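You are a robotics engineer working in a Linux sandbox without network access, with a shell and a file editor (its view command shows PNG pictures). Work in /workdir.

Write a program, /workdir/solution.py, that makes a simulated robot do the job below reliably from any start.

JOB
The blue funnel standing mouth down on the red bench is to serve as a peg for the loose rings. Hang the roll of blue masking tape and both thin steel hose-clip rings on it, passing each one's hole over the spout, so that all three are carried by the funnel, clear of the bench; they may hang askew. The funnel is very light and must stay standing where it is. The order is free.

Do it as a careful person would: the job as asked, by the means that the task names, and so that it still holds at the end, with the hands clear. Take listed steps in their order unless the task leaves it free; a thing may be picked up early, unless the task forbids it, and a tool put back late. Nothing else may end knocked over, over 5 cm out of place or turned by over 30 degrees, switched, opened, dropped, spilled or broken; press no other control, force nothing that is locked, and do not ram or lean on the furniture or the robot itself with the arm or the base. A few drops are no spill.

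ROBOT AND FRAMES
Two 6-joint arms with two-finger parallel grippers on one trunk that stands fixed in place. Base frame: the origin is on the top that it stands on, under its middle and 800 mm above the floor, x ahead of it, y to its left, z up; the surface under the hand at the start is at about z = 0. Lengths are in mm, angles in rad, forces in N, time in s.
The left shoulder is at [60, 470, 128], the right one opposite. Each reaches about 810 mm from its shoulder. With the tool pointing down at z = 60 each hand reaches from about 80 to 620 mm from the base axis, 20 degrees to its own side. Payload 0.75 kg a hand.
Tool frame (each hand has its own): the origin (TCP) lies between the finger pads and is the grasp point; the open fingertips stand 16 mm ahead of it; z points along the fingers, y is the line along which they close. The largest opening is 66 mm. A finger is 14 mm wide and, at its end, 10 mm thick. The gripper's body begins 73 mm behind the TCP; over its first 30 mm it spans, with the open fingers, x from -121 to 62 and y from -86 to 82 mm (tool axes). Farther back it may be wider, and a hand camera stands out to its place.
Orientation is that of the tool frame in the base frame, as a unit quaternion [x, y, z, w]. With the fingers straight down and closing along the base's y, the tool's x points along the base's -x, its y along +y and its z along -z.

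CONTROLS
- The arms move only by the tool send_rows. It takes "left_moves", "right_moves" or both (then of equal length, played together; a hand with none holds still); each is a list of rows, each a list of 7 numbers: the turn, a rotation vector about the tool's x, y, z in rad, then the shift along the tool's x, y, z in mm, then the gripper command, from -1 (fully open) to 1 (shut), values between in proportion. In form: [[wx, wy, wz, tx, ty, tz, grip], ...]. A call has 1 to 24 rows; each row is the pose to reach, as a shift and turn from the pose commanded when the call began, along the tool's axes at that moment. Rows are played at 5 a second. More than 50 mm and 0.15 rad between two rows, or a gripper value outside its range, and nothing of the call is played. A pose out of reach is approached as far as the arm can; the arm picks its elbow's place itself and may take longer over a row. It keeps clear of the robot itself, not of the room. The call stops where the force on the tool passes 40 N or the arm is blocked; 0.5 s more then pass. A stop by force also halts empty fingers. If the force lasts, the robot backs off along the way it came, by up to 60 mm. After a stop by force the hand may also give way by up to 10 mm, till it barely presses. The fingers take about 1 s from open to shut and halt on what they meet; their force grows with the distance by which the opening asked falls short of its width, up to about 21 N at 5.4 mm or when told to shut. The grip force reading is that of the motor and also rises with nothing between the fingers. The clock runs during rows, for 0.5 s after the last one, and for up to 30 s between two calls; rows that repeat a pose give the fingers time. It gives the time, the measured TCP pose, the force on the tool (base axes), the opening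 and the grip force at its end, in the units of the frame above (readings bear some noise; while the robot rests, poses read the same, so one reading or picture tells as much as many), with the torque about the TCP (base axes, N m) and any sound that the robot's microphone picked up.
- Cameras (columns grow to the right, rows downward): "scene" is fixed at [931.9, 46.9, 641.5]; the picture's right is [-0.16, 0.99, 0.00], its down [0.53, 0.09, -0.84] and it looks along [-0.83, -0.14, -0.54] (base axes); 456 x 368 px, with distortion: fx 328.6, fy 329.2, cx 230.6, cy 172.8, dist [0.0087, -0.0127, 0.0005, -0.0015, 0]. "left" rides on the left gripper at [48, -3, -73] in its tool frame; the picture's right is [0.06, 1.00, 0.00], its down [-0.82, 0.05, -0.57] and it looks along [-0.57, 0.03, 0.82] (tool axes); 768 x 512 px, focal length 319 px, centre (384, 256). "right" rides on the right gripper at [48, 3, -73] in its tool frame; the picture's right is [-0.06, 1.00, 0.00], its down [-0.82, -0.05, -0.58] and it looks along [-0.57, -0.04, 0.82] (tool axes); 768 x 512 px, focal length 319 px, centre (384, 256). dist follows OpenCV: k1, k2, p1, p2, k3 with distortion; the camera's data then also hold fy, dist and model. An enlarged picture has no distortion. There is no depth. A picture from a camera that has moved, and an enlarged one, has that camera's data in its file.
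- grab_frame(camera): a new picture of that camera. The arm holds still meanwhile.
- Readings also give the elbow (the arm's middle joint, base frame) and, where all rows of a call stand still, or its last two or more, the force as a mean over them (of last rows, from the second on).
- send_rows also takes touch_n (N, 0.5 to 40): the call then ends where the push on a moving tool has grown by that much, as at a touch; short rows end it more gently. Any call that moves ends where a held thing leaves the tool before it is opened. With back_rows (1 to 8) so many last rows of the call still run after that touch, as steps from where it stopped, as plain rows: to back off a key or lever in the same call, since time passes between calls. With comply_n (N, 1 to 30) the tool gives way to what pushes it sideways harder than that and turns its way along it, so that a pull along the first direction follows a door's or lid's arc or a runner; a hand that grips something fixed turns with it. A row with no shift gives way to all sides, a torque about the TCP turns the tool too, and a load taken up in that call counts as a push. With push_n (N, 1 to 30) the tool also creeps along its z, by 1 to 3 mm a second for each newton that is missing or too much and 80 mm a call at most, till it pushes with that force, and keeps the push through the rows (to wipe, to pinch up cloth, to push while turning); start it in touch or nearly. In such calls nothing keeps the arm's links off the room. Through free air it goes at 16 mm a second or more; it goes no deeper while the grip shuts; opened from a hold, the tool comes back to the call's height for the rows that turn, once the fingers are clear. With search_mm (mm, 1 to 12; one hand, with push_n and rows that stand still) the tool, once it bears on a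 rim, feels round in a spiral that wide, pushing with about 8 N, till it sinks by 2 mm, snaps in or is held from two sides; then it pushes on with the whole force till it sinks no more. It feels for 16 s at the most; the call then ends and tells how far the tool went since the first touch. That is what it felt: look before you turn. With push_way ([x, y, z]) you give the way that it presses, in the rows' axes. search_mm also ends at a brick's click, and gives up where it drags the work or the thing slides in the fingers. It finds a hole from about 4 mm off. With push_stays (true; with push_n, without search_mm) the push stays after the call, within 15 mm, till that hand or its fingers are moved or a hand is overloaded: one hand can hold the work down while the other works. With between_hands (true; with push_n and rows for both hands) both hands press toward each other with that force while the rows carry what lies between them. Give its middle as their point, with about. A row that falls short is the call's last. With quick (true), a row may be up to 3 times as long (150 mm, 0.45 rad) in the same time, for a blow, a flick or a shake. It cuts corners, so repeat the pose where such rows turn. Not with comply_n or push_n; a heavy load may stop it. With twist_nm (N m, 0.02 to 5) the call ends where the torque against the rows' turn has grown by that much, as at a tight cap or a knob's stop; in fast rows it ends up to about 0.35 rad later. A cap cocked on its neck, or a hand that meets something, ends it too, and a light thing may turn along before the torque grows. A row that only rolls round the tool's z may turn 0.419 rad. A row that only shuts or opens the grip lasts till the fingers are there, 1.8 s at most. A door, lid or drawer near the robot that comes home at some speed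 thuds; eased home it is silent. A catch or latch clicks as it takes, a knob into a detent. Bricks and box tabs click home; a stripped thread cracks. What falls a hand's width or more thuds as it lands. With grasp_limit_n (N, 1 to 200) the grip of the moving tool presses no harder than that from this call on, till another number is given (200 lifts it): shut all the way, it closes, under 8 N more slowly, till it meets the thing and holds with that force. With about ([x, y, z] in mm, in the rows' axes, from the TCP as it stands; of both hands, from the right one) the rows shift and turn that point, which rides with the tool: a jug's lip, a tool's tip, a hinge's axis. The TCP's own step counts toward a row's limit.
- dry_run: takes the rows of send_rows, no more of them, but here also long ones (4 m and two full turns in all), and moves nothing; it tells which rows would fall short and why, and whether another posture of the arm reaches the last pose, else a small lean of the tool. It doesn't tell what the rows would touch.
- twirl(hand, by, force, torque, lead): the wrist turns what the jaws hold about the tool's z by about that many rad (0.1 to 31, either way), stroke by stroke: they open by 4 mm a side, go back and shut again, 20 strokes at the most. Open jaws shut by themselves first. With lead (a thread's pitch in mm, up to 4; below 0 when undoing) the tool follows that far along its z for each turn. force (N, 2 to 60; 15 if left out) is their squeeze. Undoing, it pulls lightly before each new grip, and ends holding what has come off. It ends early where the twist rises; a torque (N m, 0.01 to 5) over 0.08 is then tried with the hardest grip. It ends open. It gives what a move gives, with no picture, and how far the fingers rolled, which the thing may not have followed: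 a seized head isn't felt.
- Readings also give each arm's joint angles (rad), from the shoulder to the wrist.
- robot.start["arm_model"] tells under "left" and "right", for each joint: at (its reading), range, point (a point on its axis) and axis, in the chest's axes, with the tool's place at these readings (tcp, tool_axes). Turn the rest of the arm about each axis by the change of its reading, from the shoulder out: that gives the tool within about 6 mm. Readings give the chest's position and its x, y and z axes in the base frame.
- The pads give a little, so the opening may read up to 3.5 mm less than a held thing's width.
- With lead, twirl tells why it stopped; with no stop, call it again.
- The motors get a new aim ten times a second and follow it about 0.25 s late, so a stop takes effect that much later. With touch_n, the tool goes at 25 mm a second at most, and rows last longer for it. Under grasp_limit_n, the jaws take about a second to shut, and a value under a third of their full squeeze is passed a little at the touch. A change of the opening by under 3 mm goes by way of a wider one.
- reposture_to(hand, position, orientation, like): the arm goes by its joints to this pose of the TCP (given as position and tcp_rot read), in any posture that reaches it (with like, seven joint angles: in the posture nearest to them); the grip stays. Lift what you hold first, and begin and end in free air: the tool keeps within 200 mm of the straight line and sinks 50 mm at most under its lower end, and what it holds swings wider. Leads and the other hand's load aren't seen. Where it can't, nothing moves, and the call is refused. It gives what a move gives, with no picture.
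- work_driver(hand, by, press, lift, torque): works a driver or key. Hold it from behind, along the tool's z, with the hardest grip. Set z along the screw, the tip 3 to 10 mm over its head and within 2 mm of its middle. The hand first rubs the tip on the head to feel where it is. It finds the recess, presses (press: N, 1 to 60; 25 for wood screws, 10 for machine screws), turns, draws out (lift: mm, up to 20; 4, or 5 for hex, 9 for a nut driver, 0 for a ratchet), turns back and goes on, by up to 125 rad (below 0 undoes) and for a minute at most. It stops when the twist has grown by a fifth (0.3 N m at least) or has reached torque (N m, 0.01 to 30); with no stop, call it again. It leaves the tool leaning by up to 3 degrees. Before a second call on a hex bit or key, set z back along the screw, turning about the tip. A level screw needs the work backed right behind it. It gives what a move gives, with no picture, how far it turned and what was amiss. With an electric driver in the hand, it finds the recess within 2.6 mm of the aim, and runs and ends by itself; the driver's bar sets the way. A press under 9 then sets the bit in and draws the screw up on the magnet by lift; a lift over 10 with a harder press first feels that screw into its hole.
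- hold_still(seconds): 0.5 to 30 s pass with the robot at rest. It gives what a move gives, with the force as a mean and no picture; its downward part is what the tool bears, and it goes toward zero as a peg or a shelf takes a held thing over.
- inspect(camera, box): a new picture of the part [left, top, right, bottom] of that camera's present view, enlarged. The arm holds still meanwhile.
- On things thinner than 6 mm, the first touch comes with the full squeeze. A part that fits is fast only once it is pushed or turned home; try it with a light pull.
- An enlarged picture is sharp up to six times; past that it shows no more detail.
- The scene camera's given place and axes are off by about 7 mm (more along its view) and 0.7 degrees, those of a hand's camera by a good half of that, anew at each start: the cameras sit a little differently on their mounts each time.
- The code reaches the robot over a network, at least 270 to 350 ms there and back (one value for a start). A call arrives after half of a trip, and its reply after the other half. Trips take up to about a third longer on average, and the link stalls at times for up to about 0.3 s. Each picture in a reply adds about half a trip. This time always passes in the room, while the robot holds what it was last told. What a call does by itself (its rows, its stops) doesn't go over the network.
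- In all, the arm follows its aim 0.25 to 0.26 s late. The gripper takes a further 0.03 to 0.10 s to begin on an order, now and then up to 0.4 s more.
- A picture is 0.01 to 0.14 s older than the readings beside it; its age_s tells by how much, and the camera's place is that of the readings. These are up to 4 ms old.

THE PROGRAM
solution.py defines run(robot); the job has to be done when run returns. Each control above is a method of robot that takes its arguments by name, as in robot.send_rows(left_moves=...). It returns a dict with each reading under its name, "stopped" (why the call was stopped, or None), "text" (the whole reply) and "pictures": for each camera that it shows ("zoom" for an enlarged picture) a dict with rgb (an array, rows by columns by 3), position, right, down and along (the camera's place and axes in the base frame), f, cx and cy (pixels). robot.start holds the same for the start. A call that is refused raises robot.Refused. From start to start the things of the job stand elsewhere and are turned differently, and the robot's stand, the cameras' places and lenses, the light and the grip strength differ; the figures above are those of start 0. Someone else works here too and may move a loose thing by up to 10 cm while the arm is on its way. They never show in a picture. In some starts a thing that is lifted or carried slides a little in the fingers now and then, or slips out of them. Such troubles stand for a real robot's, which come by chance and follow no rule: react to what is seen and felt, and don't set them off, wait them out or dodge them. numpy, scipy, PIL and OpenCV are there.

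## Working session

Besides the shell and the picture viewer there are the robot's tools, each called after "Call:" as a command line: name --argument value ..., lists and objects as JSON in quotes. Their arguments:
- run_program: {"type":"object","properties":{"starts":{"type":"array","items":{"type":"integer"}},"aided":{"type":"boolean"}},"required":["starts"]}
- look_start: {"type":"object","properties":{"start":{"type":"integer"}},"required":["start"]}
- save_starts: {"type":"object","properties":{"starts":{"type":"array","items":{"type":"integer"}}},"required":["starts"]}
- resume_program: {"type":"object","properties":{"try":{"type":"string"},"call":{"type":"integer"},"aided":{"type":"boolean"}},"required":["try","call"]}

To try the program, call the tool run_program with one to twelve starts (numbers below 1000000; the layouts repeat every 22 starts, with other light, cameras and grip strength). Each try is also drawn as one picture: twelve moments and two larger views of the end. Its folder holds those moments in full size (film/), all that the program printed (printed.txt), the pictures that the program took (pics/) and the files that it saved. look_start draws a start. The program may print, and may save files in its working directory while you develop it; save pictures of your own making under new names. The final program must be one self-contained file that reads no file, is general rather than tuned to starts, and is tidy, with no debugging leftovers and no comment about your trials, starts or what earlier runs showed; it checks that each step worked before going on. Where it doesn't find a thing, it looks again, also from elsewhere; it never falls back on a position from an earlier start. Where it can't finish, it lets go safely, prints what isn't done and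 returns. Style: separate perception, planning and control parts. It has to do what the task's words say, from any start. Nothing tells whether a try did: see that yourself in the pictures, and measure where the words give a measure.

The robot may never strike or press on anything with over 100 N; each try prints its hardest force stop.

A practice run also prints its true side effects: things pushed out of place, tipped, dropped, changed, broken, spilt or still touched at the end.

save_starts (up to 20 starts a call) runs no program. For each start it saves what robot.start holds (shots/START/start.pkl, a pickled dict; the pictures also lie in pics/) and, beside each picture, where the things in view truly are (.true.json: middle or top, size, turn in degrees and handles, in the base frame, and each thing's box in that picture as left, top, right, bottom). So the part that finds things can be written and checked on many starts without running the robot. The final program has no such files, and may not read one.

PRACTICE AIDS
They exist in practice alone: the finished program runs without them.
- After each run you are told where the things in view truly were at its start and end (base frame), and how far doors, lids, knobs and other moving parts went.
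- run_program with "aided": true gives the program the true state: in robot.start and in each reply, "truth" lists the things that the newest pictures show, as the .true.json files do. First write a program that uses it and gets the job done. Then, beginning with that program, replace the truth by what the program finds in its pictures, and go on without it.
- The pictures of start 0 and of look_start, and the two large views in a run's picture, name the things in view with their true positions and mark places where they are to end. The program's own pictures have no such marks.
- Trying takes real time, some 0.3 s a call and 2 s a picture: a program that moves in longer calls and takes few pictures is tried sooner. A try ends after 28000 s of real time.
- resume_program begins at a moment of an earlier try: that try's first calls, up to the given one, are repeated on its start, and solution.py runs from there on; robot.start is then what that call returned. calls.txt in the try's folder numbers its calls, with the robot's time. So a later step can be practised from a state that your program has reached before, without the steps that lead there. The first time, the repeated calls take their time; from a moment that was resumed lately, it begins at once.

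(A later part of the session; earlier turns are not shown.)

```bash
cd /workdir/dev; cat parts/25_finding.py parts/30_planning.py
```

```text
# ---- the things themselves --------------------------------------------------

def best_of(sightings, least=0.0):
    sightings = [sighting for sighting in sightings if sighting.support >= least]
    return max(sightings, key=attrgetter("support"), default=None)


def lies_on_bench(sighting):
    return abs(sighting.place[2]) < 30 and angle_between(sighting.axis, UP) < 0.25


def find_blue(view, pattern, outlines_from, middle, half_width):
    fits = [fit_outlines(view, outlines_from, upright(place), (12, 6, 3, 1.5, 1), (30, 30, 10), 0.06)
            for place in blue_candidates(view, pattern, middle, half_width)]
    return [fit for fit in fits if lies_on_bench(fit)]


def find_funnel(view, middle, half_width):
    return best_of(find_blue(view, FUNNEL_PATTERN, funnel_outlines, middle, half_width), 0.55)


def find_tapes(view, middle, half_width):
    return [tape for tape in find_blue(view, TAPE_PATTERN, tape_outlines, middle, half_width) if tape.support > 0.3]


def find_clips(view, middle, half_width):
    clips = []
    for place in clip_candidates(view, middle, half_width):
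        top = place + CLIP_HEIGHT * UP
        guesses = (upright(place + depth * unit(top - view.camera.place)) for depth in (0, -12, 12))
        fits = [fit_outlines(view, clip_outlines, guess, (3, 2, 1, 1), (30, 30, 12), 0.06) for guess in guesses]
        clip = best_of(filter(lies_on_bench, fits), 0.3)
        if clip:
            clip.housing = find_housing(view, clip.pose)
            clips.append(clip)
    return clips


def find_housing(view, clip):
    """The way from a clip's middle to its screw housing: the pale lump outside the band."""
    ways = heading(full_turn(72))
    points = (HOUSING_RADIUS + np.arange(-2, 3))[:, None, None] * ways + CLIP_HEIGHT * UP
    red = view.sample("red", view.project(clip.to_base(points)))
    pale = np.nan_to_num(np.clip(1 - red / max(np.median(np.nan_to_num(red)), 0.1), 0, 1)).mean(0)
    pale = sum(np.roll(pale, shift) for shift in range(-5, 6)) / 11
    return clip.axes @ ways[pale.argmax()] if pale.max() > 0.25 else None


def rim_share(view, funnel):
    """How much of the ring round the spout's bore is blue and lighter than the bore."""
    pixels = view.project(funnel.to_base([circle(share * SPOUT_BORE, SPOUT_TOP, full_turn(24))[0] for share in (0.6, 1.18)]))
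    (bore, rim), blue = view.sample("light", pixels), view.sample("blue", pixels)[1]
    return np.mean((blue > 0.22) & (rim > np.nan_to_num(bore, nan=9.0).min() + 0.35))


def find_spout(view, expected, half_width):
    """The middle of the spout's tip: a dark disc in a blue rim."""
    step = 0.4
    grid = plane_grid(expected, half_width + 8, step) + expected[2] * UP
    light, blue = (view.sample(name, view.project(grid)) for name in ("light", "blue"))
    bore, known = annulus_mean(light, 0, 0.7 * SPOUT_BORE / step)
    rim, rim_blue = (annulus_mean(image, 1.05 * SPOUT_BORE / step, 1.3 * SPOUT_BORE / step)[0]
                     for image in (light, blue))
    score = np.where(known > 0.6, (rim - bore) * np.clip(rim_blue / 0.3, 0, 1), 0.0)
    fits = [fit_outlines(view, spout_outlines, upright(place - SPOUT_TOP * UP), (1.5, 0.8, 0.4),
                         (20, 20, 10), 0.004, tolerance=0.2) for place in peaks(score, grid, 0.2, 6, 3)]
    spout = best_of((Sighting(fit.pose, fit.support * rim_share(view, fit.pose)) for fit in fits), 0.45)
    return spout.pose.to_base(SPOUT_TOP * UP) if spout else None


def find_held(view, circles, pinch, last):
    """A ring in the fingers, which may have slid or swung since its last pose. The frame pinch lies
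    on the ring's axis, level with the pads; the fingers close along its y and point down its z."""
    height, before = circles[0][1], state_of(pinch, last)
    states = np.array(list(product(np.linspace(-11, 11, 15), np.linspace(-6, 6, 5),
                                   np.linspace(-height - 6, 2 - height / 2, 5), np.linspace(-1.2, 1.2, 25), [0.0])))
    states = np.vstack([states, np.clip(before, states.min(0), states.max(0)) + np.outer((-0.1, 0, 0.1), np.eye(5)[4])])

    def penalty(others):
        return 0.015 * np.minimum(np.linalg.norm((others - before) / [5, 5, 5, 0.4, 0.2], axis=1), 2)

    return best_of([fit_circles(view, circles, pinch, states, penalty)], 0.1)


def count_hung(view, outlines_from, foot, hole, heights, most):
    """How many rings hang round the funnel, with their feet at about these heights. Each ring's
    outline is hidden before the next is looked for."""
    leans = [np.zeros(3), *(0.25 * heading(full_turn(6)))]
    guesses = [Pose(foot + height * UP + 0.7 * hole * lean, turn_between(UP, unit(UP + lean)))
               for height, lean in product(heights, leans)]
    reaches = np.array([0.2, 0.1, 0.05, 0.04]) * hole
    for count in range(most):
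        fits = (fit_outlines(view, outlines_from, guess, reaches, 8, 0.2) for guess in guesses)
        ring = best_of((fit for fit in fits if level_distance(fit.place, foot) < 0.7 * hole
                        and abs(fit.place[2] - np.mean(heights)) < 22), 0.28 if count else 0.4)
        if ring is None:
            return count
        view.hide_line(ring.pose.to_base(outlines_from(ring.pose.to_local(view.camera.place))[-1].points), 0.6)
    return most


def bare_mask(view):
    """The pixels that show the red bench, the worn patches that fade out of it, or a blue thing."""
    colours = cv2.GaussianBlur(view.colours, (0, 0), 1.5)
    red, green, blue = cv2.split(colours)
    painted = (red - green) / (red + green + 20) > 0.19
    slope = np.hypot(*(cv2.Sobel(np.log(colours + 15), -1, *order) for order in ((1, 0), (0, 1)))).max(2) / 8
    faded = (slope < 0.035) & ((red - blue) / (red + blue + 30) > 0.04)
    smooth = cv2.morphologyEx((painted | faded).astype(np.uint8), cv2.MORPH_OPEN, np.ones((5, 5), np.uint8))
    regions = cv2.connectedComponents(smooth, connectivity=4)[1]
    share = np.bincount(regions.ravel(), painted.ravel()) / np.maximum(np.bincount(regions.ravel()), 1)
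    return painted | (smooth > 0) & (share[regions] > 0.3) | (view.channels["blue"] > 0.3)


class ClutterMap:
    """Where, at a few heights, something other than the job's things may stand on the bench."""
    STEP, HALF_WIDTH, MIDDLE = 4.0, 720.0, np.array([200.0, 0.0, 0.0])
    LEVELS = np.array([0.0, 25.0, 50.0])

    def __init__(self):
        self.grid = plane_grid(self.MIDDLE, self.HALF_WIDTH, self.STEP)
        self.weight = np.full((len(self.LEVELS), *self.grid.shape[:2]), 1e-3)
        self.covered = 0.7 * self.weight

    def add(self, view):
        """Near and steep views count the most."""
        view.channels["bare"] = bare_mask(view).astype(np.float32)
        bare = np.array([view.sample("bare", view.project(self.grid + level * UP)) for level in self.LEVELS])
        rays = view.camera.place - self.grid
        weight = np.where(np.isfinite(bare), (300 * rays[..., 2] / (rays ** 2).sum(-1)) ** 4, 0.0)
        self.covered += weight * np.nan_to_num(1 - bare)
        self.weight += weight

    def gaps(self, own_place, own_radius):
        """A function that gives the level distance of points from the clutter. What lies within
        own_radius of own_place is left out, and thin things count only on the bench itself."""
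        covered = (self.covered > 0.55 * self.weight) & (
            np.linalg.norm((self.grid - own_place) * FLAT, axis=-1) > own_radius)
        masks = [cv2.morphologyEx(mask.astype(np.uint8), cv2.MORPH_OPEN, np.ones((5, 5) if level else (2, 2), np.uint8))
                 for mask, level in zip(covered, self.LEVELS)]
        maps = np.array([cv2.distanceTransform(1 - mask, cv2.DIST_L2, 5) for mask in masks]) * self.STEP

        def look_up(points):
            cells = np.round((points - self.grid[0, 0])[:, :2] / self.STEP).astype(int)
            columns, rows = np.clip(cells, 0, len(self.grid) - 1).T
            return maps[np.abs(points[:, 2:] - self.LEVELS).argmin(1), rows, columns]

        return look_up


# =============================================================================
# Planning
# =============================================================================

# ---- the arm ----------------------------------------------------------------

UPPER_ARM, FOREARM, WRIST_TO_TCP = 305.9, 300.0, 200.0
TOOL_ON_WRIST = Pose(np.array([WRIST_TO_TCP, 0.0, 0.0]), turn([0.0, np.pi / 2, 0.0]))
TRAVEL_HEIGHT = 200.0                # of the TCP: a held ring then clears the spout
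KNUCKLES = np.array([[0.0, -40.0, -46.0], [0.0, 40.0, -46.0]])   # in the tool frame
KEEP_OUT = 132.0                     # the robot keeps the knuckles' command this far from the waist's axis
ARM_LAG = 9.0                        # by which the tool stays short of its command there


def wrist_of(tool):
    return tool.to_base([0.0, 0.0, -WRIST_TO_TCP])


def joints_of(shoulder, tool):
    """Waist, shoulder, elbow, forearm roll, wrist bend and wrist roll, with the elbow up."""
    reach = wrist_of(tool) - shoulder
    span = np.linalg.norm(reach)
    lift, fold = np.arccos(np.clip([(span ** 2 + UPPER_ARM ** 2 - FOREARM ** 2) / (2 * span * UPPER_ARM),
                                    (span ** 2 - UPPER_ARM ** 2 - FOREARM ** 2) / (2 * UPPER_ARM * FOREARM)], -1, 1))
    lift += np.arcsin(reach[2] / span)
    forearm = turn([0, 0, bearing(reach)]) @ turn([0, fold - lift, 0])
    wrist = Rotation.from_matrix(forearm.T @ tool.axes @ TOOL_ON_WRIST.axes.T).as_euler("XYX")
    return np.r_[bearing(reach), -lift, fold, wrist]


def frames_of(shoulder, joints):
    """The frames at the elbow, the wrist and the tool."""
    upper_arm = Pose(shoulder, turn([0, 0, joints[0]]) @ turn([0, joints[1], 0]))
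    elbow = upper_arm @ Pose(np.array([UPPER_ARM, 0.0, 0.0]), turn([0, joints[2], 0]))
    wrist = elbow @ Pose(np.array([FOREARM, 0.0, 0.0]), Rotation.from_euler("XYX", joints[3:]).as_matrix())
    return elbow, wrist, wrist @ TOOL_ON_WRIST


def backed_off(tool, distance):
    return tool.shifted(-distance * tool.axes[:, 2])


def toward(shoulder, tool, distance):
    return tool.shifted(distance * unit((shoulder - tool.place) * FLAT))


def leaned(tool, angle):
    """The tool with its fingers swung about their tips by this much more pitch."""
    axes = tool.axes @ turn([0.0, -angle, 0.0])
    return Pose(tool.place + FINGERTIP * (tool.axes - axes)[:, 2], axes)


def raised(tool, height=TRAVEL_HEIGHT):
    return tool.shifted(max(height - tool.place[2], 0.0) * UP)


# ---- paths ------------------------------------------------------------------

def separation(a, b):
    """The distance and the angle between two poses."""
    return np.array([np.linalg.norm(b.place - a.place), np.linalg.norm(rotvec_of(a.axes.T @ b.axes))])


def blend(a, b, share):
    return Pose(a.place + share * (b.place - a.place), a.axes @ turn(share * rotvec_of(a.axes.T @ b.axes)))


def eased(extent, step):
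    """Shares of a move of this distance and angle at which to set rows: it starts and ends slowly."""
    count = int(np.ceil(1.5 * max(extent[0] / step, extent[1] / 0.12, 1e-3)))
    shares = np.linspace(0, 1, count + 1)[1:]
    return shares ** 2 * (3 - 2 * shares)


def straight(start, goal, step):
    return [blend(start, goal, share) for share in eased(separation(start, goal), step)]


def route(shoulder, start, goal, step):
    """Up to the travel height, over by the joints, and down."""
    first, last = joints_of(shoulder, raised(start)), joints_of(shoulder, raised(goal))

    def on_the_way(share):
        return raised(frames_of(shoulder, first + share * (last - first))[2])

    probes = [on_the_way(share) for share in np.linspace(0, 1, 7)]
    extent = sum(separation(a, b) for a, b in zip(probes, probes[1:]))
    return (straight(start, raised(start), step) + [on_the_way(share) for share in eased(extent, step)]
            + straight(raised(goal), goal, step))


# Where a hand looks from: (radius, azimuth toward the other arm, height, yaw from that azimuth, pitch).
LOOKOUTS = ((220, 0.25, 240, 0.0, -0.5), (220, 0.9, 230, 0.0, -0.5), (220, 1.45, 230, 0.0, -0.5),
            (300, 1.35, 270, 0.0, -0.1), (370, 1.15, 270, -0.85, -0.1), (490, 1.25, 230, 0.0, 0.25))
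MORE_LOOKOUTS = ((430, 0.85, 300, 0.0, 0.1), (380, 0.35, 310, 0.0, 0.0), (300, -0.3, 310, 0.0, -0.2),
                 (240, 0.55, 280, 0.5, -0.4), (240, 1.2, 260, -0.5, -0.4), (330, 1.7, 280, -0.5, -0.1))
PARKING = (280, 0.3, 300, 0.0, 0.0)


def station(shoulder, radius, azimuth, height, yaw, pitch):
    inward = -np.sign(shoulder[1])
    place = shoulder * FLAT + radius * heading(inward * azimuth) + height * UP
    return Pose(place, tool_axes(inward * (azimuth + yaw), pitch))


# ---- what is in the way -----------------------------------------------------

ARM_BASE = ((72.0, 0.0), (72.0, 78.0), (50.0, 82.0), (50.0, 160.0))
ARM_PLATE = ((106.0, 0.0), (106.0, 11.0))
MAST = ((50.0, 0.0), (50.0, 45.0), (40.0, 50.0), (40.0, 85.0), (22.0, 90.0), (22.0, 450.0))
FUNNEL_TAB = ((78.0, 0.0), (78.0, 6.0))      # wherever round the foot it may point
FIRM = 20.0                                  # the weight of a solid that must not be touched


def gripper_points(opening):
    """Points on the surface of the fingers, the rail and the cameras, in the tool frame."""
    points = []
    for z, back, front, thickness in ((16, -3, 9, 3), (0, -8, 12, 10), (-20, -15, 14, 18),
                                      (-40, -24, 22, 26), (-60, -28, 29, 29)):
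        points += product((back, front), np.outer((-1, 1), (opening / 2, opening / 2 + thickness)).flat, [z])
    points += product(np.linspace(-38, 30, 5), np.linspace(-84, 84, 12), [-74])
    points += product(np.linspace(-122, -52, 6), np.linspace(-24, 24, 4), [-95])
    points += product([-122], np.linspace(-24, 24, 4), (-110, -125, -140))
    points += product((45, 62), (-10, 10), [-79])
    return np.array(points, float)


def gap_to(points, foot, profile):
    """The least distance from the points to an upright round solid; zero inside it, 50 at most."""
    radii, heights = np.transpose(profile)
    levels = np.linspace(heights[0], heights[-1], int(np.ptp(heights) / 4) + 2)
    distances = np.hypot(*(points - foot)[:, :2].T)
    near = distances < radii.max() + 50
    outside = np.maximum(distances[near, None] - np.interp(levels, heights, radii), 0)
    return np.hypot(outside, points[near, 2:] - levels).min(initial=50.0)


def crowding(gap, wanted):
    """A cost that grows from 0, at the gap wanted, to 1 at none."""
    return np.maximum(1 - gap / wanted, 0.0) ** 2


def base_room(shoulder, tool):
    """About how much nearer to the arm's own base the robot would let the tool come."""
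    return min(level_distance(knuckle, shoulder) for knuckle in tool.to_base(KNUCKLES)) - KEEP_OUT


def posture_cost(shoulder, tool):
    """How awkward this pose of the tool is for the arm; infinite if out of its reach."""
    slack = UPPER_ARM + FOREARM - np.linalg.norm(wrist_of(tool) - shoulder)
    joints, room = joints_of(shoulder, tool), base_room(shoulder, tool)
    if slack < 10 or abs(joints[3]) > 1.2 or not 0.25 < joints[4] < 2.1 or abs(joints[5]) > 2.5:
        return np.inf
    elbow, wrist, _ = frames_of(shoulder, joints)
    if room < -12 or level_distance(wrist.place, shoulder) < 110:
        return np.inf
    mast_gap = gap_to(np.linspace(elbow.place, wrist.place, 12), np.zeros(3), np.add(MAST, (35.0, 0.0)))
    return crowding(slack, 70) + 5 * crowding(room, 18) + FIRM * crowding(mast_gap, 40) + 0.08 * joints[5] ** 2


def fixtures(shoulders):
    """The robot's own fixed parts, as solids."""
    return [(np.zeros(3), MAST, FIRM)] + [(shoulder * FLAT, profile, weight) for shoulder in shoulders
                                          for profile, weight in ((ARM_BASE, FIRM), (ARM_PLATE, 1.0))]


class Obstacles:
    """What a hand has to keep clear of round a place: solids, as (foot, profile, weight), and clutter."""

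    def __init__(self, solids, clutter, place, radius):
        self.solids = [solid for solid in solids if level_distance(solid[0], place) < 400]
        self.clutter_gaps = clutter.gaps(place, radius)

    def cost(self, points):
        """The clutter's height is not known: the higher a point is, the less likely it is met."""
        heights = points[:, 2]
        risk = (crowding(self.clutter_gaps(points), np.interp(heights, (10, 25), (15, 35)))
                * np.interp(heights, (10, 25, 70, 95, 200, 240), (0.4, 1, 1, 0.06, 0.04, 0)))
        gaps = [(gap_to(points, foot, profile), weight) for foot, profile, weight in self.solids]
        if any(gap < 4 and weight == FIRM for gap, weight in gaps):
            return np.inf
        return 6 * risk.max() + 50 * risk.mean() + sum(weight * crowding(gap, 25) for gap, weight in gaps)


# ---- holding the rings ------------------------------------------------------

PAD = np.array([2.5, 0.0, 11.0])     # the part of the pads that takes a ring, in the tool frame
HOVER = 110.0                        # how far back along the fingers an approach begins
YAWS = np.linspace(-2.1, 2.1, 29)    # of the tool, from the way the arm points
PITCHES = (0.0, -0.15, 0.18, -0.3, 0.3, -0.42, 0.42, -0.55, 0.55, -0.68)


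@dataclass(frozen=True)
class RingKind:
    """What is known of a kind of ring, and how it is held and hung."""
    name: str
    wanted: int
    find: Callable
    hung_outlines: Callable
    circles: tuple
    outer: float
    hole: float
    height: float
    pinch_offset: float              # from its middle to between the pads
    pinch_height: float              # from its foot to the middle of the pads
    leeway: float                    # how far to the front or back of the pads it may lie as they close
    widths: tuple                    # the least and the greatest opening that holding it gives
    opening: float                   # with which the fingers come down round it
    letting_go: float                # the opening with which they leave it on the funnel
    lean: float                      # how far it leans when hung, for a finger to clear the spout
    nesting: float                   # how far off the funnel's axis it sits, for each rad that it leans
    drop: float                      # how far over its seat it is let go
    hung_shape: tuple                # the room that it may take up round the funnel's axis

    def middle(self, ring):
        return ring.to_base(self.height / 2 * UP)


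TAPE = RingKind("roll of tape", 1, find_tapes, tape_outlines, TAPE_CIRCLES, TAPE_OUTER, TAPE_INNER, TAPE_HEIGHT,
                pinch_offset=47.0, pinch_height=15.0, leeway=12.0, widths=(13.0, 26.0), opening=46.0, letting_go=26.0,
                lean=0.14, nesting=41.0, drop=11.0, hung_shape=((63.0, 26.0), (63.0, 64.0)))
CLIP = RingKind("hose clip", 2, find_clips, hung_clip_outlines, CLIP_CIRCLES, 30.0, 20.0, CLIP_HEIGHT,
                pinch_offset=0.0, pinch_height=7.0, leeway=7.0, widths=(34.0, 56.0), opening=MAX_OPENING, letting_go=MAX_OPENING,
                lean=0.0, nesting=0.0, drop=20.0, hung_shape=((38.0, 55.0), (38.0, 88.0)))


@dataclass(frozen=True)
class Grasp:
    """A way to take a level ring: the tool's yaw and pitch, and how far along its y the middle lies."""
    kind: RingKind
    yaw: float
    pitch: float
    offset: float
    room: float = np.inf             # how much nearer to the arm's base the tool could be commanded

    def pose(self, foot):
        axes = tool_axes(self.yaw, self.pitch)
        height = self.kind.pinch_height + 3 * abs(np.sin(self.pitch))
        pads = foot + height * UP - self.offset * axes[:, 1]
        return Pose(pads - axes @ PAD, axes)

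    def aim(self, tool, ring):
        """The pose to be read at the grasp. A ring seen aslant tells how the hand really leans."""
        truing = turn_between(ring.axis, UP)
        goal = self.pose(tool.place + truing @ (ring.place - tool.place))
        return Pose(goal.place, truing.T @ goal.axes)

    def stage(self, shoulder, goal, back):
        """The pose this far before the goal; by the arm's own base it keeps farther out."""
        return toward(shoulder, backed_off(goal, back), min(self.room - ARM_LAG - min(back / 4, 6), 0))

    def can_close(self, tool, ring):
        """Whether the ring lies between the fingers well enough, with the tool where it is."""
        off = self.aim(tool, ring).place - tool.place
        return (abs(off @ heading(self.yaw)) < self.kind.leeway and abs(off @ tool.axes[:, 1]) < 9
                and -off[2] < 3 + self.kind.height / 4)


def approach_cost(shoulder, tool, points, obstacles):
    """The cost of bringing the tool, with these points on it, down to this pose along its fingers."""
    cost = max(posture_cost(shoulder, pose) for pose in (tool, raised(backed_off(tool, HOVER))))
    if np.isfinite(cost):
        cost += obstacles.cost(np.vstack([backed_off(tool, back).to_base(points) for back in (0, 25, 50, 80, HOVER)]))
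    return cost


def rank_grasps(shoulder, kind, ring, obstacles):
    """The ways to take this ring off the bench, as (cost, grasp)."""
    foot, ranked = ring.place * FLAT, []
    points = gripper_points(kind.opening)
    sides = (-1.0, 1.0) if kind.pinch_offset else (0.0,)
    for yaw, pitch, side in product(bearing(foot - shoulder) + YAWS, PITCHES, sides):
        across = 0.0 if ring.housing is None else ring.housing @ heading(yaw + np.pi / 2)
        bulge = np.clip((abs(across) - 0.5) / 0.3, 0, 1) * np.sign(across) * HOUSING_BULGE
        grasp = Grasp(kind, yaw, pitch, side * kind.pinch_offset - bulge / 2)
        cost = 2.5 * pitch ** 2 + min(abs(across) / 0.7, 1.0) ** 4
        ranked.append((cost + approach_cost(shoulder, grasp.pose(foot), points, obstacles), grasp))
    return ranked


@dataclass(frozen=True)
class Hold:
    """A ring in the fingers; its pose is in the tool frame."""
    kind: RingKind
    ring: Pose

    @property
    def middle(self):
        return self.kind.middle(self.ring)

    @property
    def bite(self):
        """How far the fingertips reach past the ring's top."""
        return FINGERTIP - self.ring.to_base(self.kind.height * UP)[2]

    @property
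    def pinch(self):
        """The frame, z up the fingers, where the line between the pads meets the ring's axis."""
        return Pose(PAD + [0.0, np.sign(self.ring.place[1]) * self.kind.pinch_offset, 0.0], TOOL_DOWN)

    def askew(self, axes):
        return angle_between(axes @ self.ring.axes[:, 2], UP)

    def tool_for(self, axes, point):
        """The pose of the tool that puts the ring round this point of the funnel's axis."""
        nested = point + self.kind.nesting * (axes @ self.ring.axes[:, 2]) * FLAT
        return Pose(nested - axes @ self.middle, axes)


def rank_carries(shoulder, hold, tip, depth, obstacles):
    """The tool's axes for lowering a held ring to this depth under the spout's tip, as (cost, axes)."""
    points, ranked = gripper_points(hold.kind.letting_go), []
    roll = hold.kind.lean * np.sign(hold.ring.place[1])
    for yaw, pitch in product(bearing(tip - shoulder) + YAWS, np.linspace(-0.7, 0.5, 13)):
        axes, askew = tool_axes(yaw, pitch, roll), hold.askew(tool_axes(yaw, pitch))
        low, high = hold.tool_for(axes, tip - depth * UP), raised(hold.tool_for(axes, tip + 60 * UP))
        cost = max(posture_cost(shoulder, pose) for pose in (low, high)) if askew < 0.7 else np.inf
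        if np.isfinite(cost):
            cost += 10 * askew ** 2 + 3 * max(pitch, 0) ** 2 + 0.5 * pitch ** 2
            ranked.append((cost + obstacles.cost(low.to_base(points)), axes))
    return ranked


def sight_margins(lens, hold, opening, points):
    """How far each of these points (tool frame) is from being hidden by the fingers or the held ring."""
    kind, clear = hold.kind, np.pad(np.ones(lens.size[::-1] - 2, np.uint8), 1)
    corners = [circle(radius, height, full_turn(36))[0]
               for radius, height in product((kind.hole, kind.circles[0][0] + 1), (0.0, kind.height))]
    corners = lens.project(hold.ring.to_base(corners)).swapaxes(0, 1)
    shapes = [*np.hstack([corners, np.roll(corners, 1, 0)]), *lens.finger_wedges(upright(np.zeros(3)), opening)]
    for shape in shapes:
        cv2.fillConvexPoly(clear, cv2.convexHull(shape.round().astype(np.int32)), 0)
    columns, rows = np.clip(lens.project(points), 0, lens.size - 1).astype(int).T
    return cv2.distanceTransform(clear, cv2.DIST_L2, 5)[rows, columns] / [lens.scale_at(point) for point in points]


def vantages(lens, hold, opening, axes, height, margin):
    """Offsets of a held ring from the spout's tip, this high over it, that leave the tip in view
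    with about this margin; the best comes first, and no two are alike."""
    tool, offsets = hold.tool_for(axes, np.zeros(3)), plane_grid(np.zeros(2), 60, 4.0).reshape(-1, 3) + height * UP
    slants = np.arccos(unit(tool.to_base(lens.camera.place) + offsets)[:, 2])
    margins = sight_margins(lens, hold, opening, tool.to_local(-offsets))
    costs = slants + 0.008 * np.linalg.norm(offsets * FLAT, axis=1) + 3 * crowding(margins, margin)
    return peaks(-costs, offsets, -np.inf, 14, 5)


def overlooks(shoulder, point):
    """Poses, in different yaws, from which a hand has this point in view from above."""
    for yaw in bearing(point - shoulder) + np.array([0.0, -0.9, 0.9]):
        poses = [Pose(point - axes @ [-15.0, 0.0, 90.0], axes) for axes in (tool_axes(yaw, pitch) for pitch in PITCHES)]
        yield from cheapest((posture_cost(shoulder, raised(pose)) + pitch ** 2, raised(pose))
                            for pitch, pose in zip(PITCHES, poses))[:1]


def clear_spots(shoulder, kind, near, obstacles):
    """Places on the bench, the nearer the better, from which a ring would be easy to take again."""
    spots = plane_grid(near, 264, 12.0).reshape(-1, 3)

    def distances(point):
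        return np.linalg.norm((spots - point) * FLAT, axis=1)

    gaps = [distances(foot) - profile[0][0] - kind.outer for foot, profile, _ in obstacles.solids]
    costs = (0.002 * distances(near) + crowding(520 - distances(shoulder), 150) + 2 * crowding(np.min(gaps, 0), 90)
             + 6 * crowding(obstacles.clutter_gaps(spots) - kind.outer, 40))
    return peaks(-costs, spots, -np.inf, 40, 5)


def rank_rests(shoulder, hold, near, obstacles):
    """Poses for laying a held ring on a clear spot, as (cost, pose)."""
    rim = hold.ring.to_base(circle(hold.kind.outer, 0.0, full_turn(24))[0])
    points, ranked = np.vstack([gripper_points(hold.kind.opening), rim]), []
    for rank, spot in enumerate(clear_spots(shoulder, hold.kind, near, obstacles)):
        for yaw, pitch in product(bearing(spot - shoulder) + YAWS[::2], PITCHES):
            axes = tool_axes(yaw, pitch)
            tool = Pose(spot - axes @ hold.middle * FLAT + (8 - min(points @ axes[2])) * UP, axes)
            ranked.append((0.3 * rank + 8 * hold.askew(axes) ** 2 + approach_cost(shoulder, tool, points, obstacles), tool))
    return ranked


def cheapest(ranked):
    """The feasible choices among (cost, choice), cheapest first."""
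    return [choice for cost, choice in sorted(ranked, key=itemgetter(0)) if np.isfinite(cost)]
```

```bash
cd /workdir/dev; cat parts/40_control.py
```

```text
# =============================================================================
# Control
# =============================================================================

MAX_ROWS, MAX_CALL_TURN = 24, 2.0
MAX_ROW = np.array([45.0, 0.135])                         # distance and angle between two rows
MAX_LEAD = np.array([0.025, 0.08, 0.04, 0.03, 0.03, 0.03])   # of each joint's command over its reading
MAX_PUSH = 13.0                                           # upward force that friction can account for
MAX_SHORTFALL = 14.0                                      # that friction and sag can account for


class Setback(Exception):
    """A step did not work; the message says how."""


def friction_leads(shoulder, tool):
    """How far each joint's command must at least lead it, turning forward and turning back."""
    load = level_distance(tool.place, shoulder) / 500
    return (np.array([0.0, 0.0, 0.008, 0.0, 0.002, 0.0]),
            np.array([0.0, -0.030 * load, -0.008, 0.0, -0.005, 0.0]))


class Hand:
    """One arm with its gripper and its camera."""

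    def __init__(self, robot, side):
        self.robot, self.side = robot, side
        start = robot.start
        shoulder_on_chest = np.asarray(start["arm_model"][side]["point"][1])
        self.shoulder = start["chest position"] + shoulder_on_chest @ np.asarray(start["chest axes"])
        self.read(start)
        self.command, self.grip = self.pose, -1.0
        self.command_known = True    # no longer once the robot has changed it
        self.lens = View(start["pictures"][side])
        self.lens.camera = self.pose.inverse() @ self.lens.camera
        self.mount_error = None

    def read(self, reply):
        self.pose = Pose(np.asarray(reply[f"{self.side}_position"], float),
                         Rotation.from_quat(reply[f"{self.side}_tcp_rot"]).as_matrix())
        self.opening = float(reply[f"{self.side}_gripper_width"])
        self.pressing = reply[f"{self.side}_force"][2] > MAX_PUSH
        self.joint_readings = [float(angle) for angle in reply[f"{self.side}_joint angles"]]

    def rows(self, commands):
        steps = [self.command.inverse() @ command for command in commands]
        return {f"{self.side}_moves": [[*map(float, rotvec_of(step.axes)), *map(float, step.place), self.grip]
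                                       for step in steps]}

    def call(self, control, **arguments):
        try:
            return getattr(self.robot, control)(**arguments)
        except self.robot.Refused as refusal:
            raise Setback(f"{control} was refused: {refusal}") from refusal

    def send(self, commands):
        """Plays the commanded poses, in as many calls as it takes; tells whether all were in reach."""
        while commands:
            turned = [separation(self.command, command)[1] > MAX_CALL_TURN for command in commands[:MAX_ROWS]]
            count = (turned + [True]).index(True)
            reply = self.call("send_rows", **self.rows(commands[:count]))
            self.read(reply)
            self.command, commands = commands[count - 1], commands[count:]
            if reply["stopped"] or "out of reach" in reply["text"]:
                self.command, self.command_known = self.pose, False
                if reply["stopped"]:
                    raise Setback(reply["stopped"].split(";")[0])
                return False
        return True

    def restate_command(self):
        """Commands the present pose outright, so that the command is known again. In free air only."""
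        self.command_known, pose = True, self.pose
        try:
            self.read(self.robot.reposture_to(hand=self.side, position=pose.place.tolist(), like=self.joint_readings,
                                              orientation=Rotation.from_matrix(pose.axes).as_quat().tolist()))
            self.command = pose
        except self.robot.Refused:
            self.command_known = False

    def follow(self, path):
        """Takes the tool along the path; each joint's command leads by what its friction holds back."""
        joints = joints_of(self.shoulder, self.pose)
        lead = np.clip(wrap(joints_of(self.shoulder, self.command) - joints), -MAX_LEAD, MAX_LEAD)
        commands = [self.command]
        for pose in path + path[-1:]:
            goal = joints_of(self.shoulder, pose)
            way = np.where(np.abs(goal - joints) > 0.002, np.sign(goal - joints), 0)
            forward, back = friction_leads(self.shoulder, pose)
            lead = np.select([way > 0, way < 0], [np.maximum(lead, forward), np.minimum(lead, back)], lead)
            joints = np.where(way != 0, goal, joints)
            last, command = commands[-1], frames_of(self.shoulder, goal + lead)[2]
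            count = int(max(separation(last, command) / MAX_ROW)) + 1
            commands += [blend(last, command, row / count) for row in range(1, count + 1)]
        return self.send(commands[1:])

    def move(self, goal, step=20.0, tolerance=np.inf):
        """Goes straight there, as far as it can, and nudges the tool on while it rests farther
        off than tolerance and presses on nothing."""
        for _ in range(3):
            in_reach = self.follow(straight(self.pose, goal, step))
            shortfall = separation(self.pose, goal)[0]
            if shortfall > max(tolerance, MAX_SHORTFALL) and in_reach:
                raise Setback(f"something is in the {self.side} hand's way")
            if shortfall <= tolerance or self.pressing or not in_reach:
                break

    def travel(self, goal, step=40.0):
        """Goes there, over whatever stands on the bench."""
        if not self.command_known:
            self.move(raised(self.pose), step=step)
            self.restate_command()
        in_reach = self.follow(route(self.shoulder, self.pose, goal, step))
        if not in_reach and separation(self.pose, goal)[0] > 2 * MAX_SHORTFALL:
            raise Setback(f"the {self.side} hand cannot get where it should")

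    def rise(self):
        """Draws the fingers back along their own length, then lifts them to the travel height."""
        self.move(backed_off(self.pose, float(np.clip(170 - self.pose.place[2], 0, 90))), step=12)
        self.move(raised(self.pose))

    def reachable(self, way, ends):
        """For each of the end poses, whether the arm would get there after the poses of the way."""
        short = re.search(r"fall short: rows? ([\d, ]+)", self.call("dry_run", **self.rows(way + ends))["text"])
        rows = [int(row) for row in re.findall(r"\d+", short[1])] if short else []
        return [row not in rows and min(rows, default=np.inf) > len(way) for row in len(way) + 1 + np.arange(len(ends))]

    def way_to(self, goal):
        """A few poses along the route there."""
        path = route(self.shoulder, self.pose, goal, 400.0)
        return [path[index] for index in np.linspace(0, len(path) - 1, 7).astype(int)[1:]]

    def room_at(self, goal, way, shifts):
        """The greatest of these shifts toward its own base with which the arm would reach the goal."""
        poses = [toward(self.shoulder, goal, shift) for shift in shifts]
        return max(shifts[self.reachable(way, poses)], default=-np.inf)

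    def edge_in(self, goal):
        """Goes as near to a pose by the arm's own base as the robot allows. The elbow opens in the
        last stretch, so that its friction does not leave the tool short of the command."""
        for pose in (leaned(goal, 0.1).shifted(4 * UP), goal.shifted(UP)):
            shift = self.room_at(pose, [], np.arange(-22.0, 1.0))
            if np.isfinite(shift):
                command = toward(self.shoulder, pose, shift - 0.5)
                self.send(straight(self.command, command, 10) + [command])

    def set_opening(self, opening):
        grip = float(np.clip(1 - 2 * opening / MAX_OPENING, -1, 1))
        if grip != self.grip:
            self.grip = grip
            self.send([self.command] * 3)

    def look(self, point=None, half_width=None):
        """A new picture: the whole view, or enlarged to hold half_width round a point."""
        if point is None:
            view = View(self.call("grab_frame", camera=self.side)["pictures"][self.side])
        else:
            box = self.lens.box_around(self.pose.to_local(point), half_width)
            view = View(self.call("inspect", camera=self.side, box=box)["pictures"]["zoom"])
        self.pose = view.camera @ self.lens.camera.inverse()
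        if self.mount_error is not None:
            view.camera = view.camera.shifted(self.pose.axes @ self.mount_error)
        view.mask_fingers(self.pose, self.opening)
        return view
```

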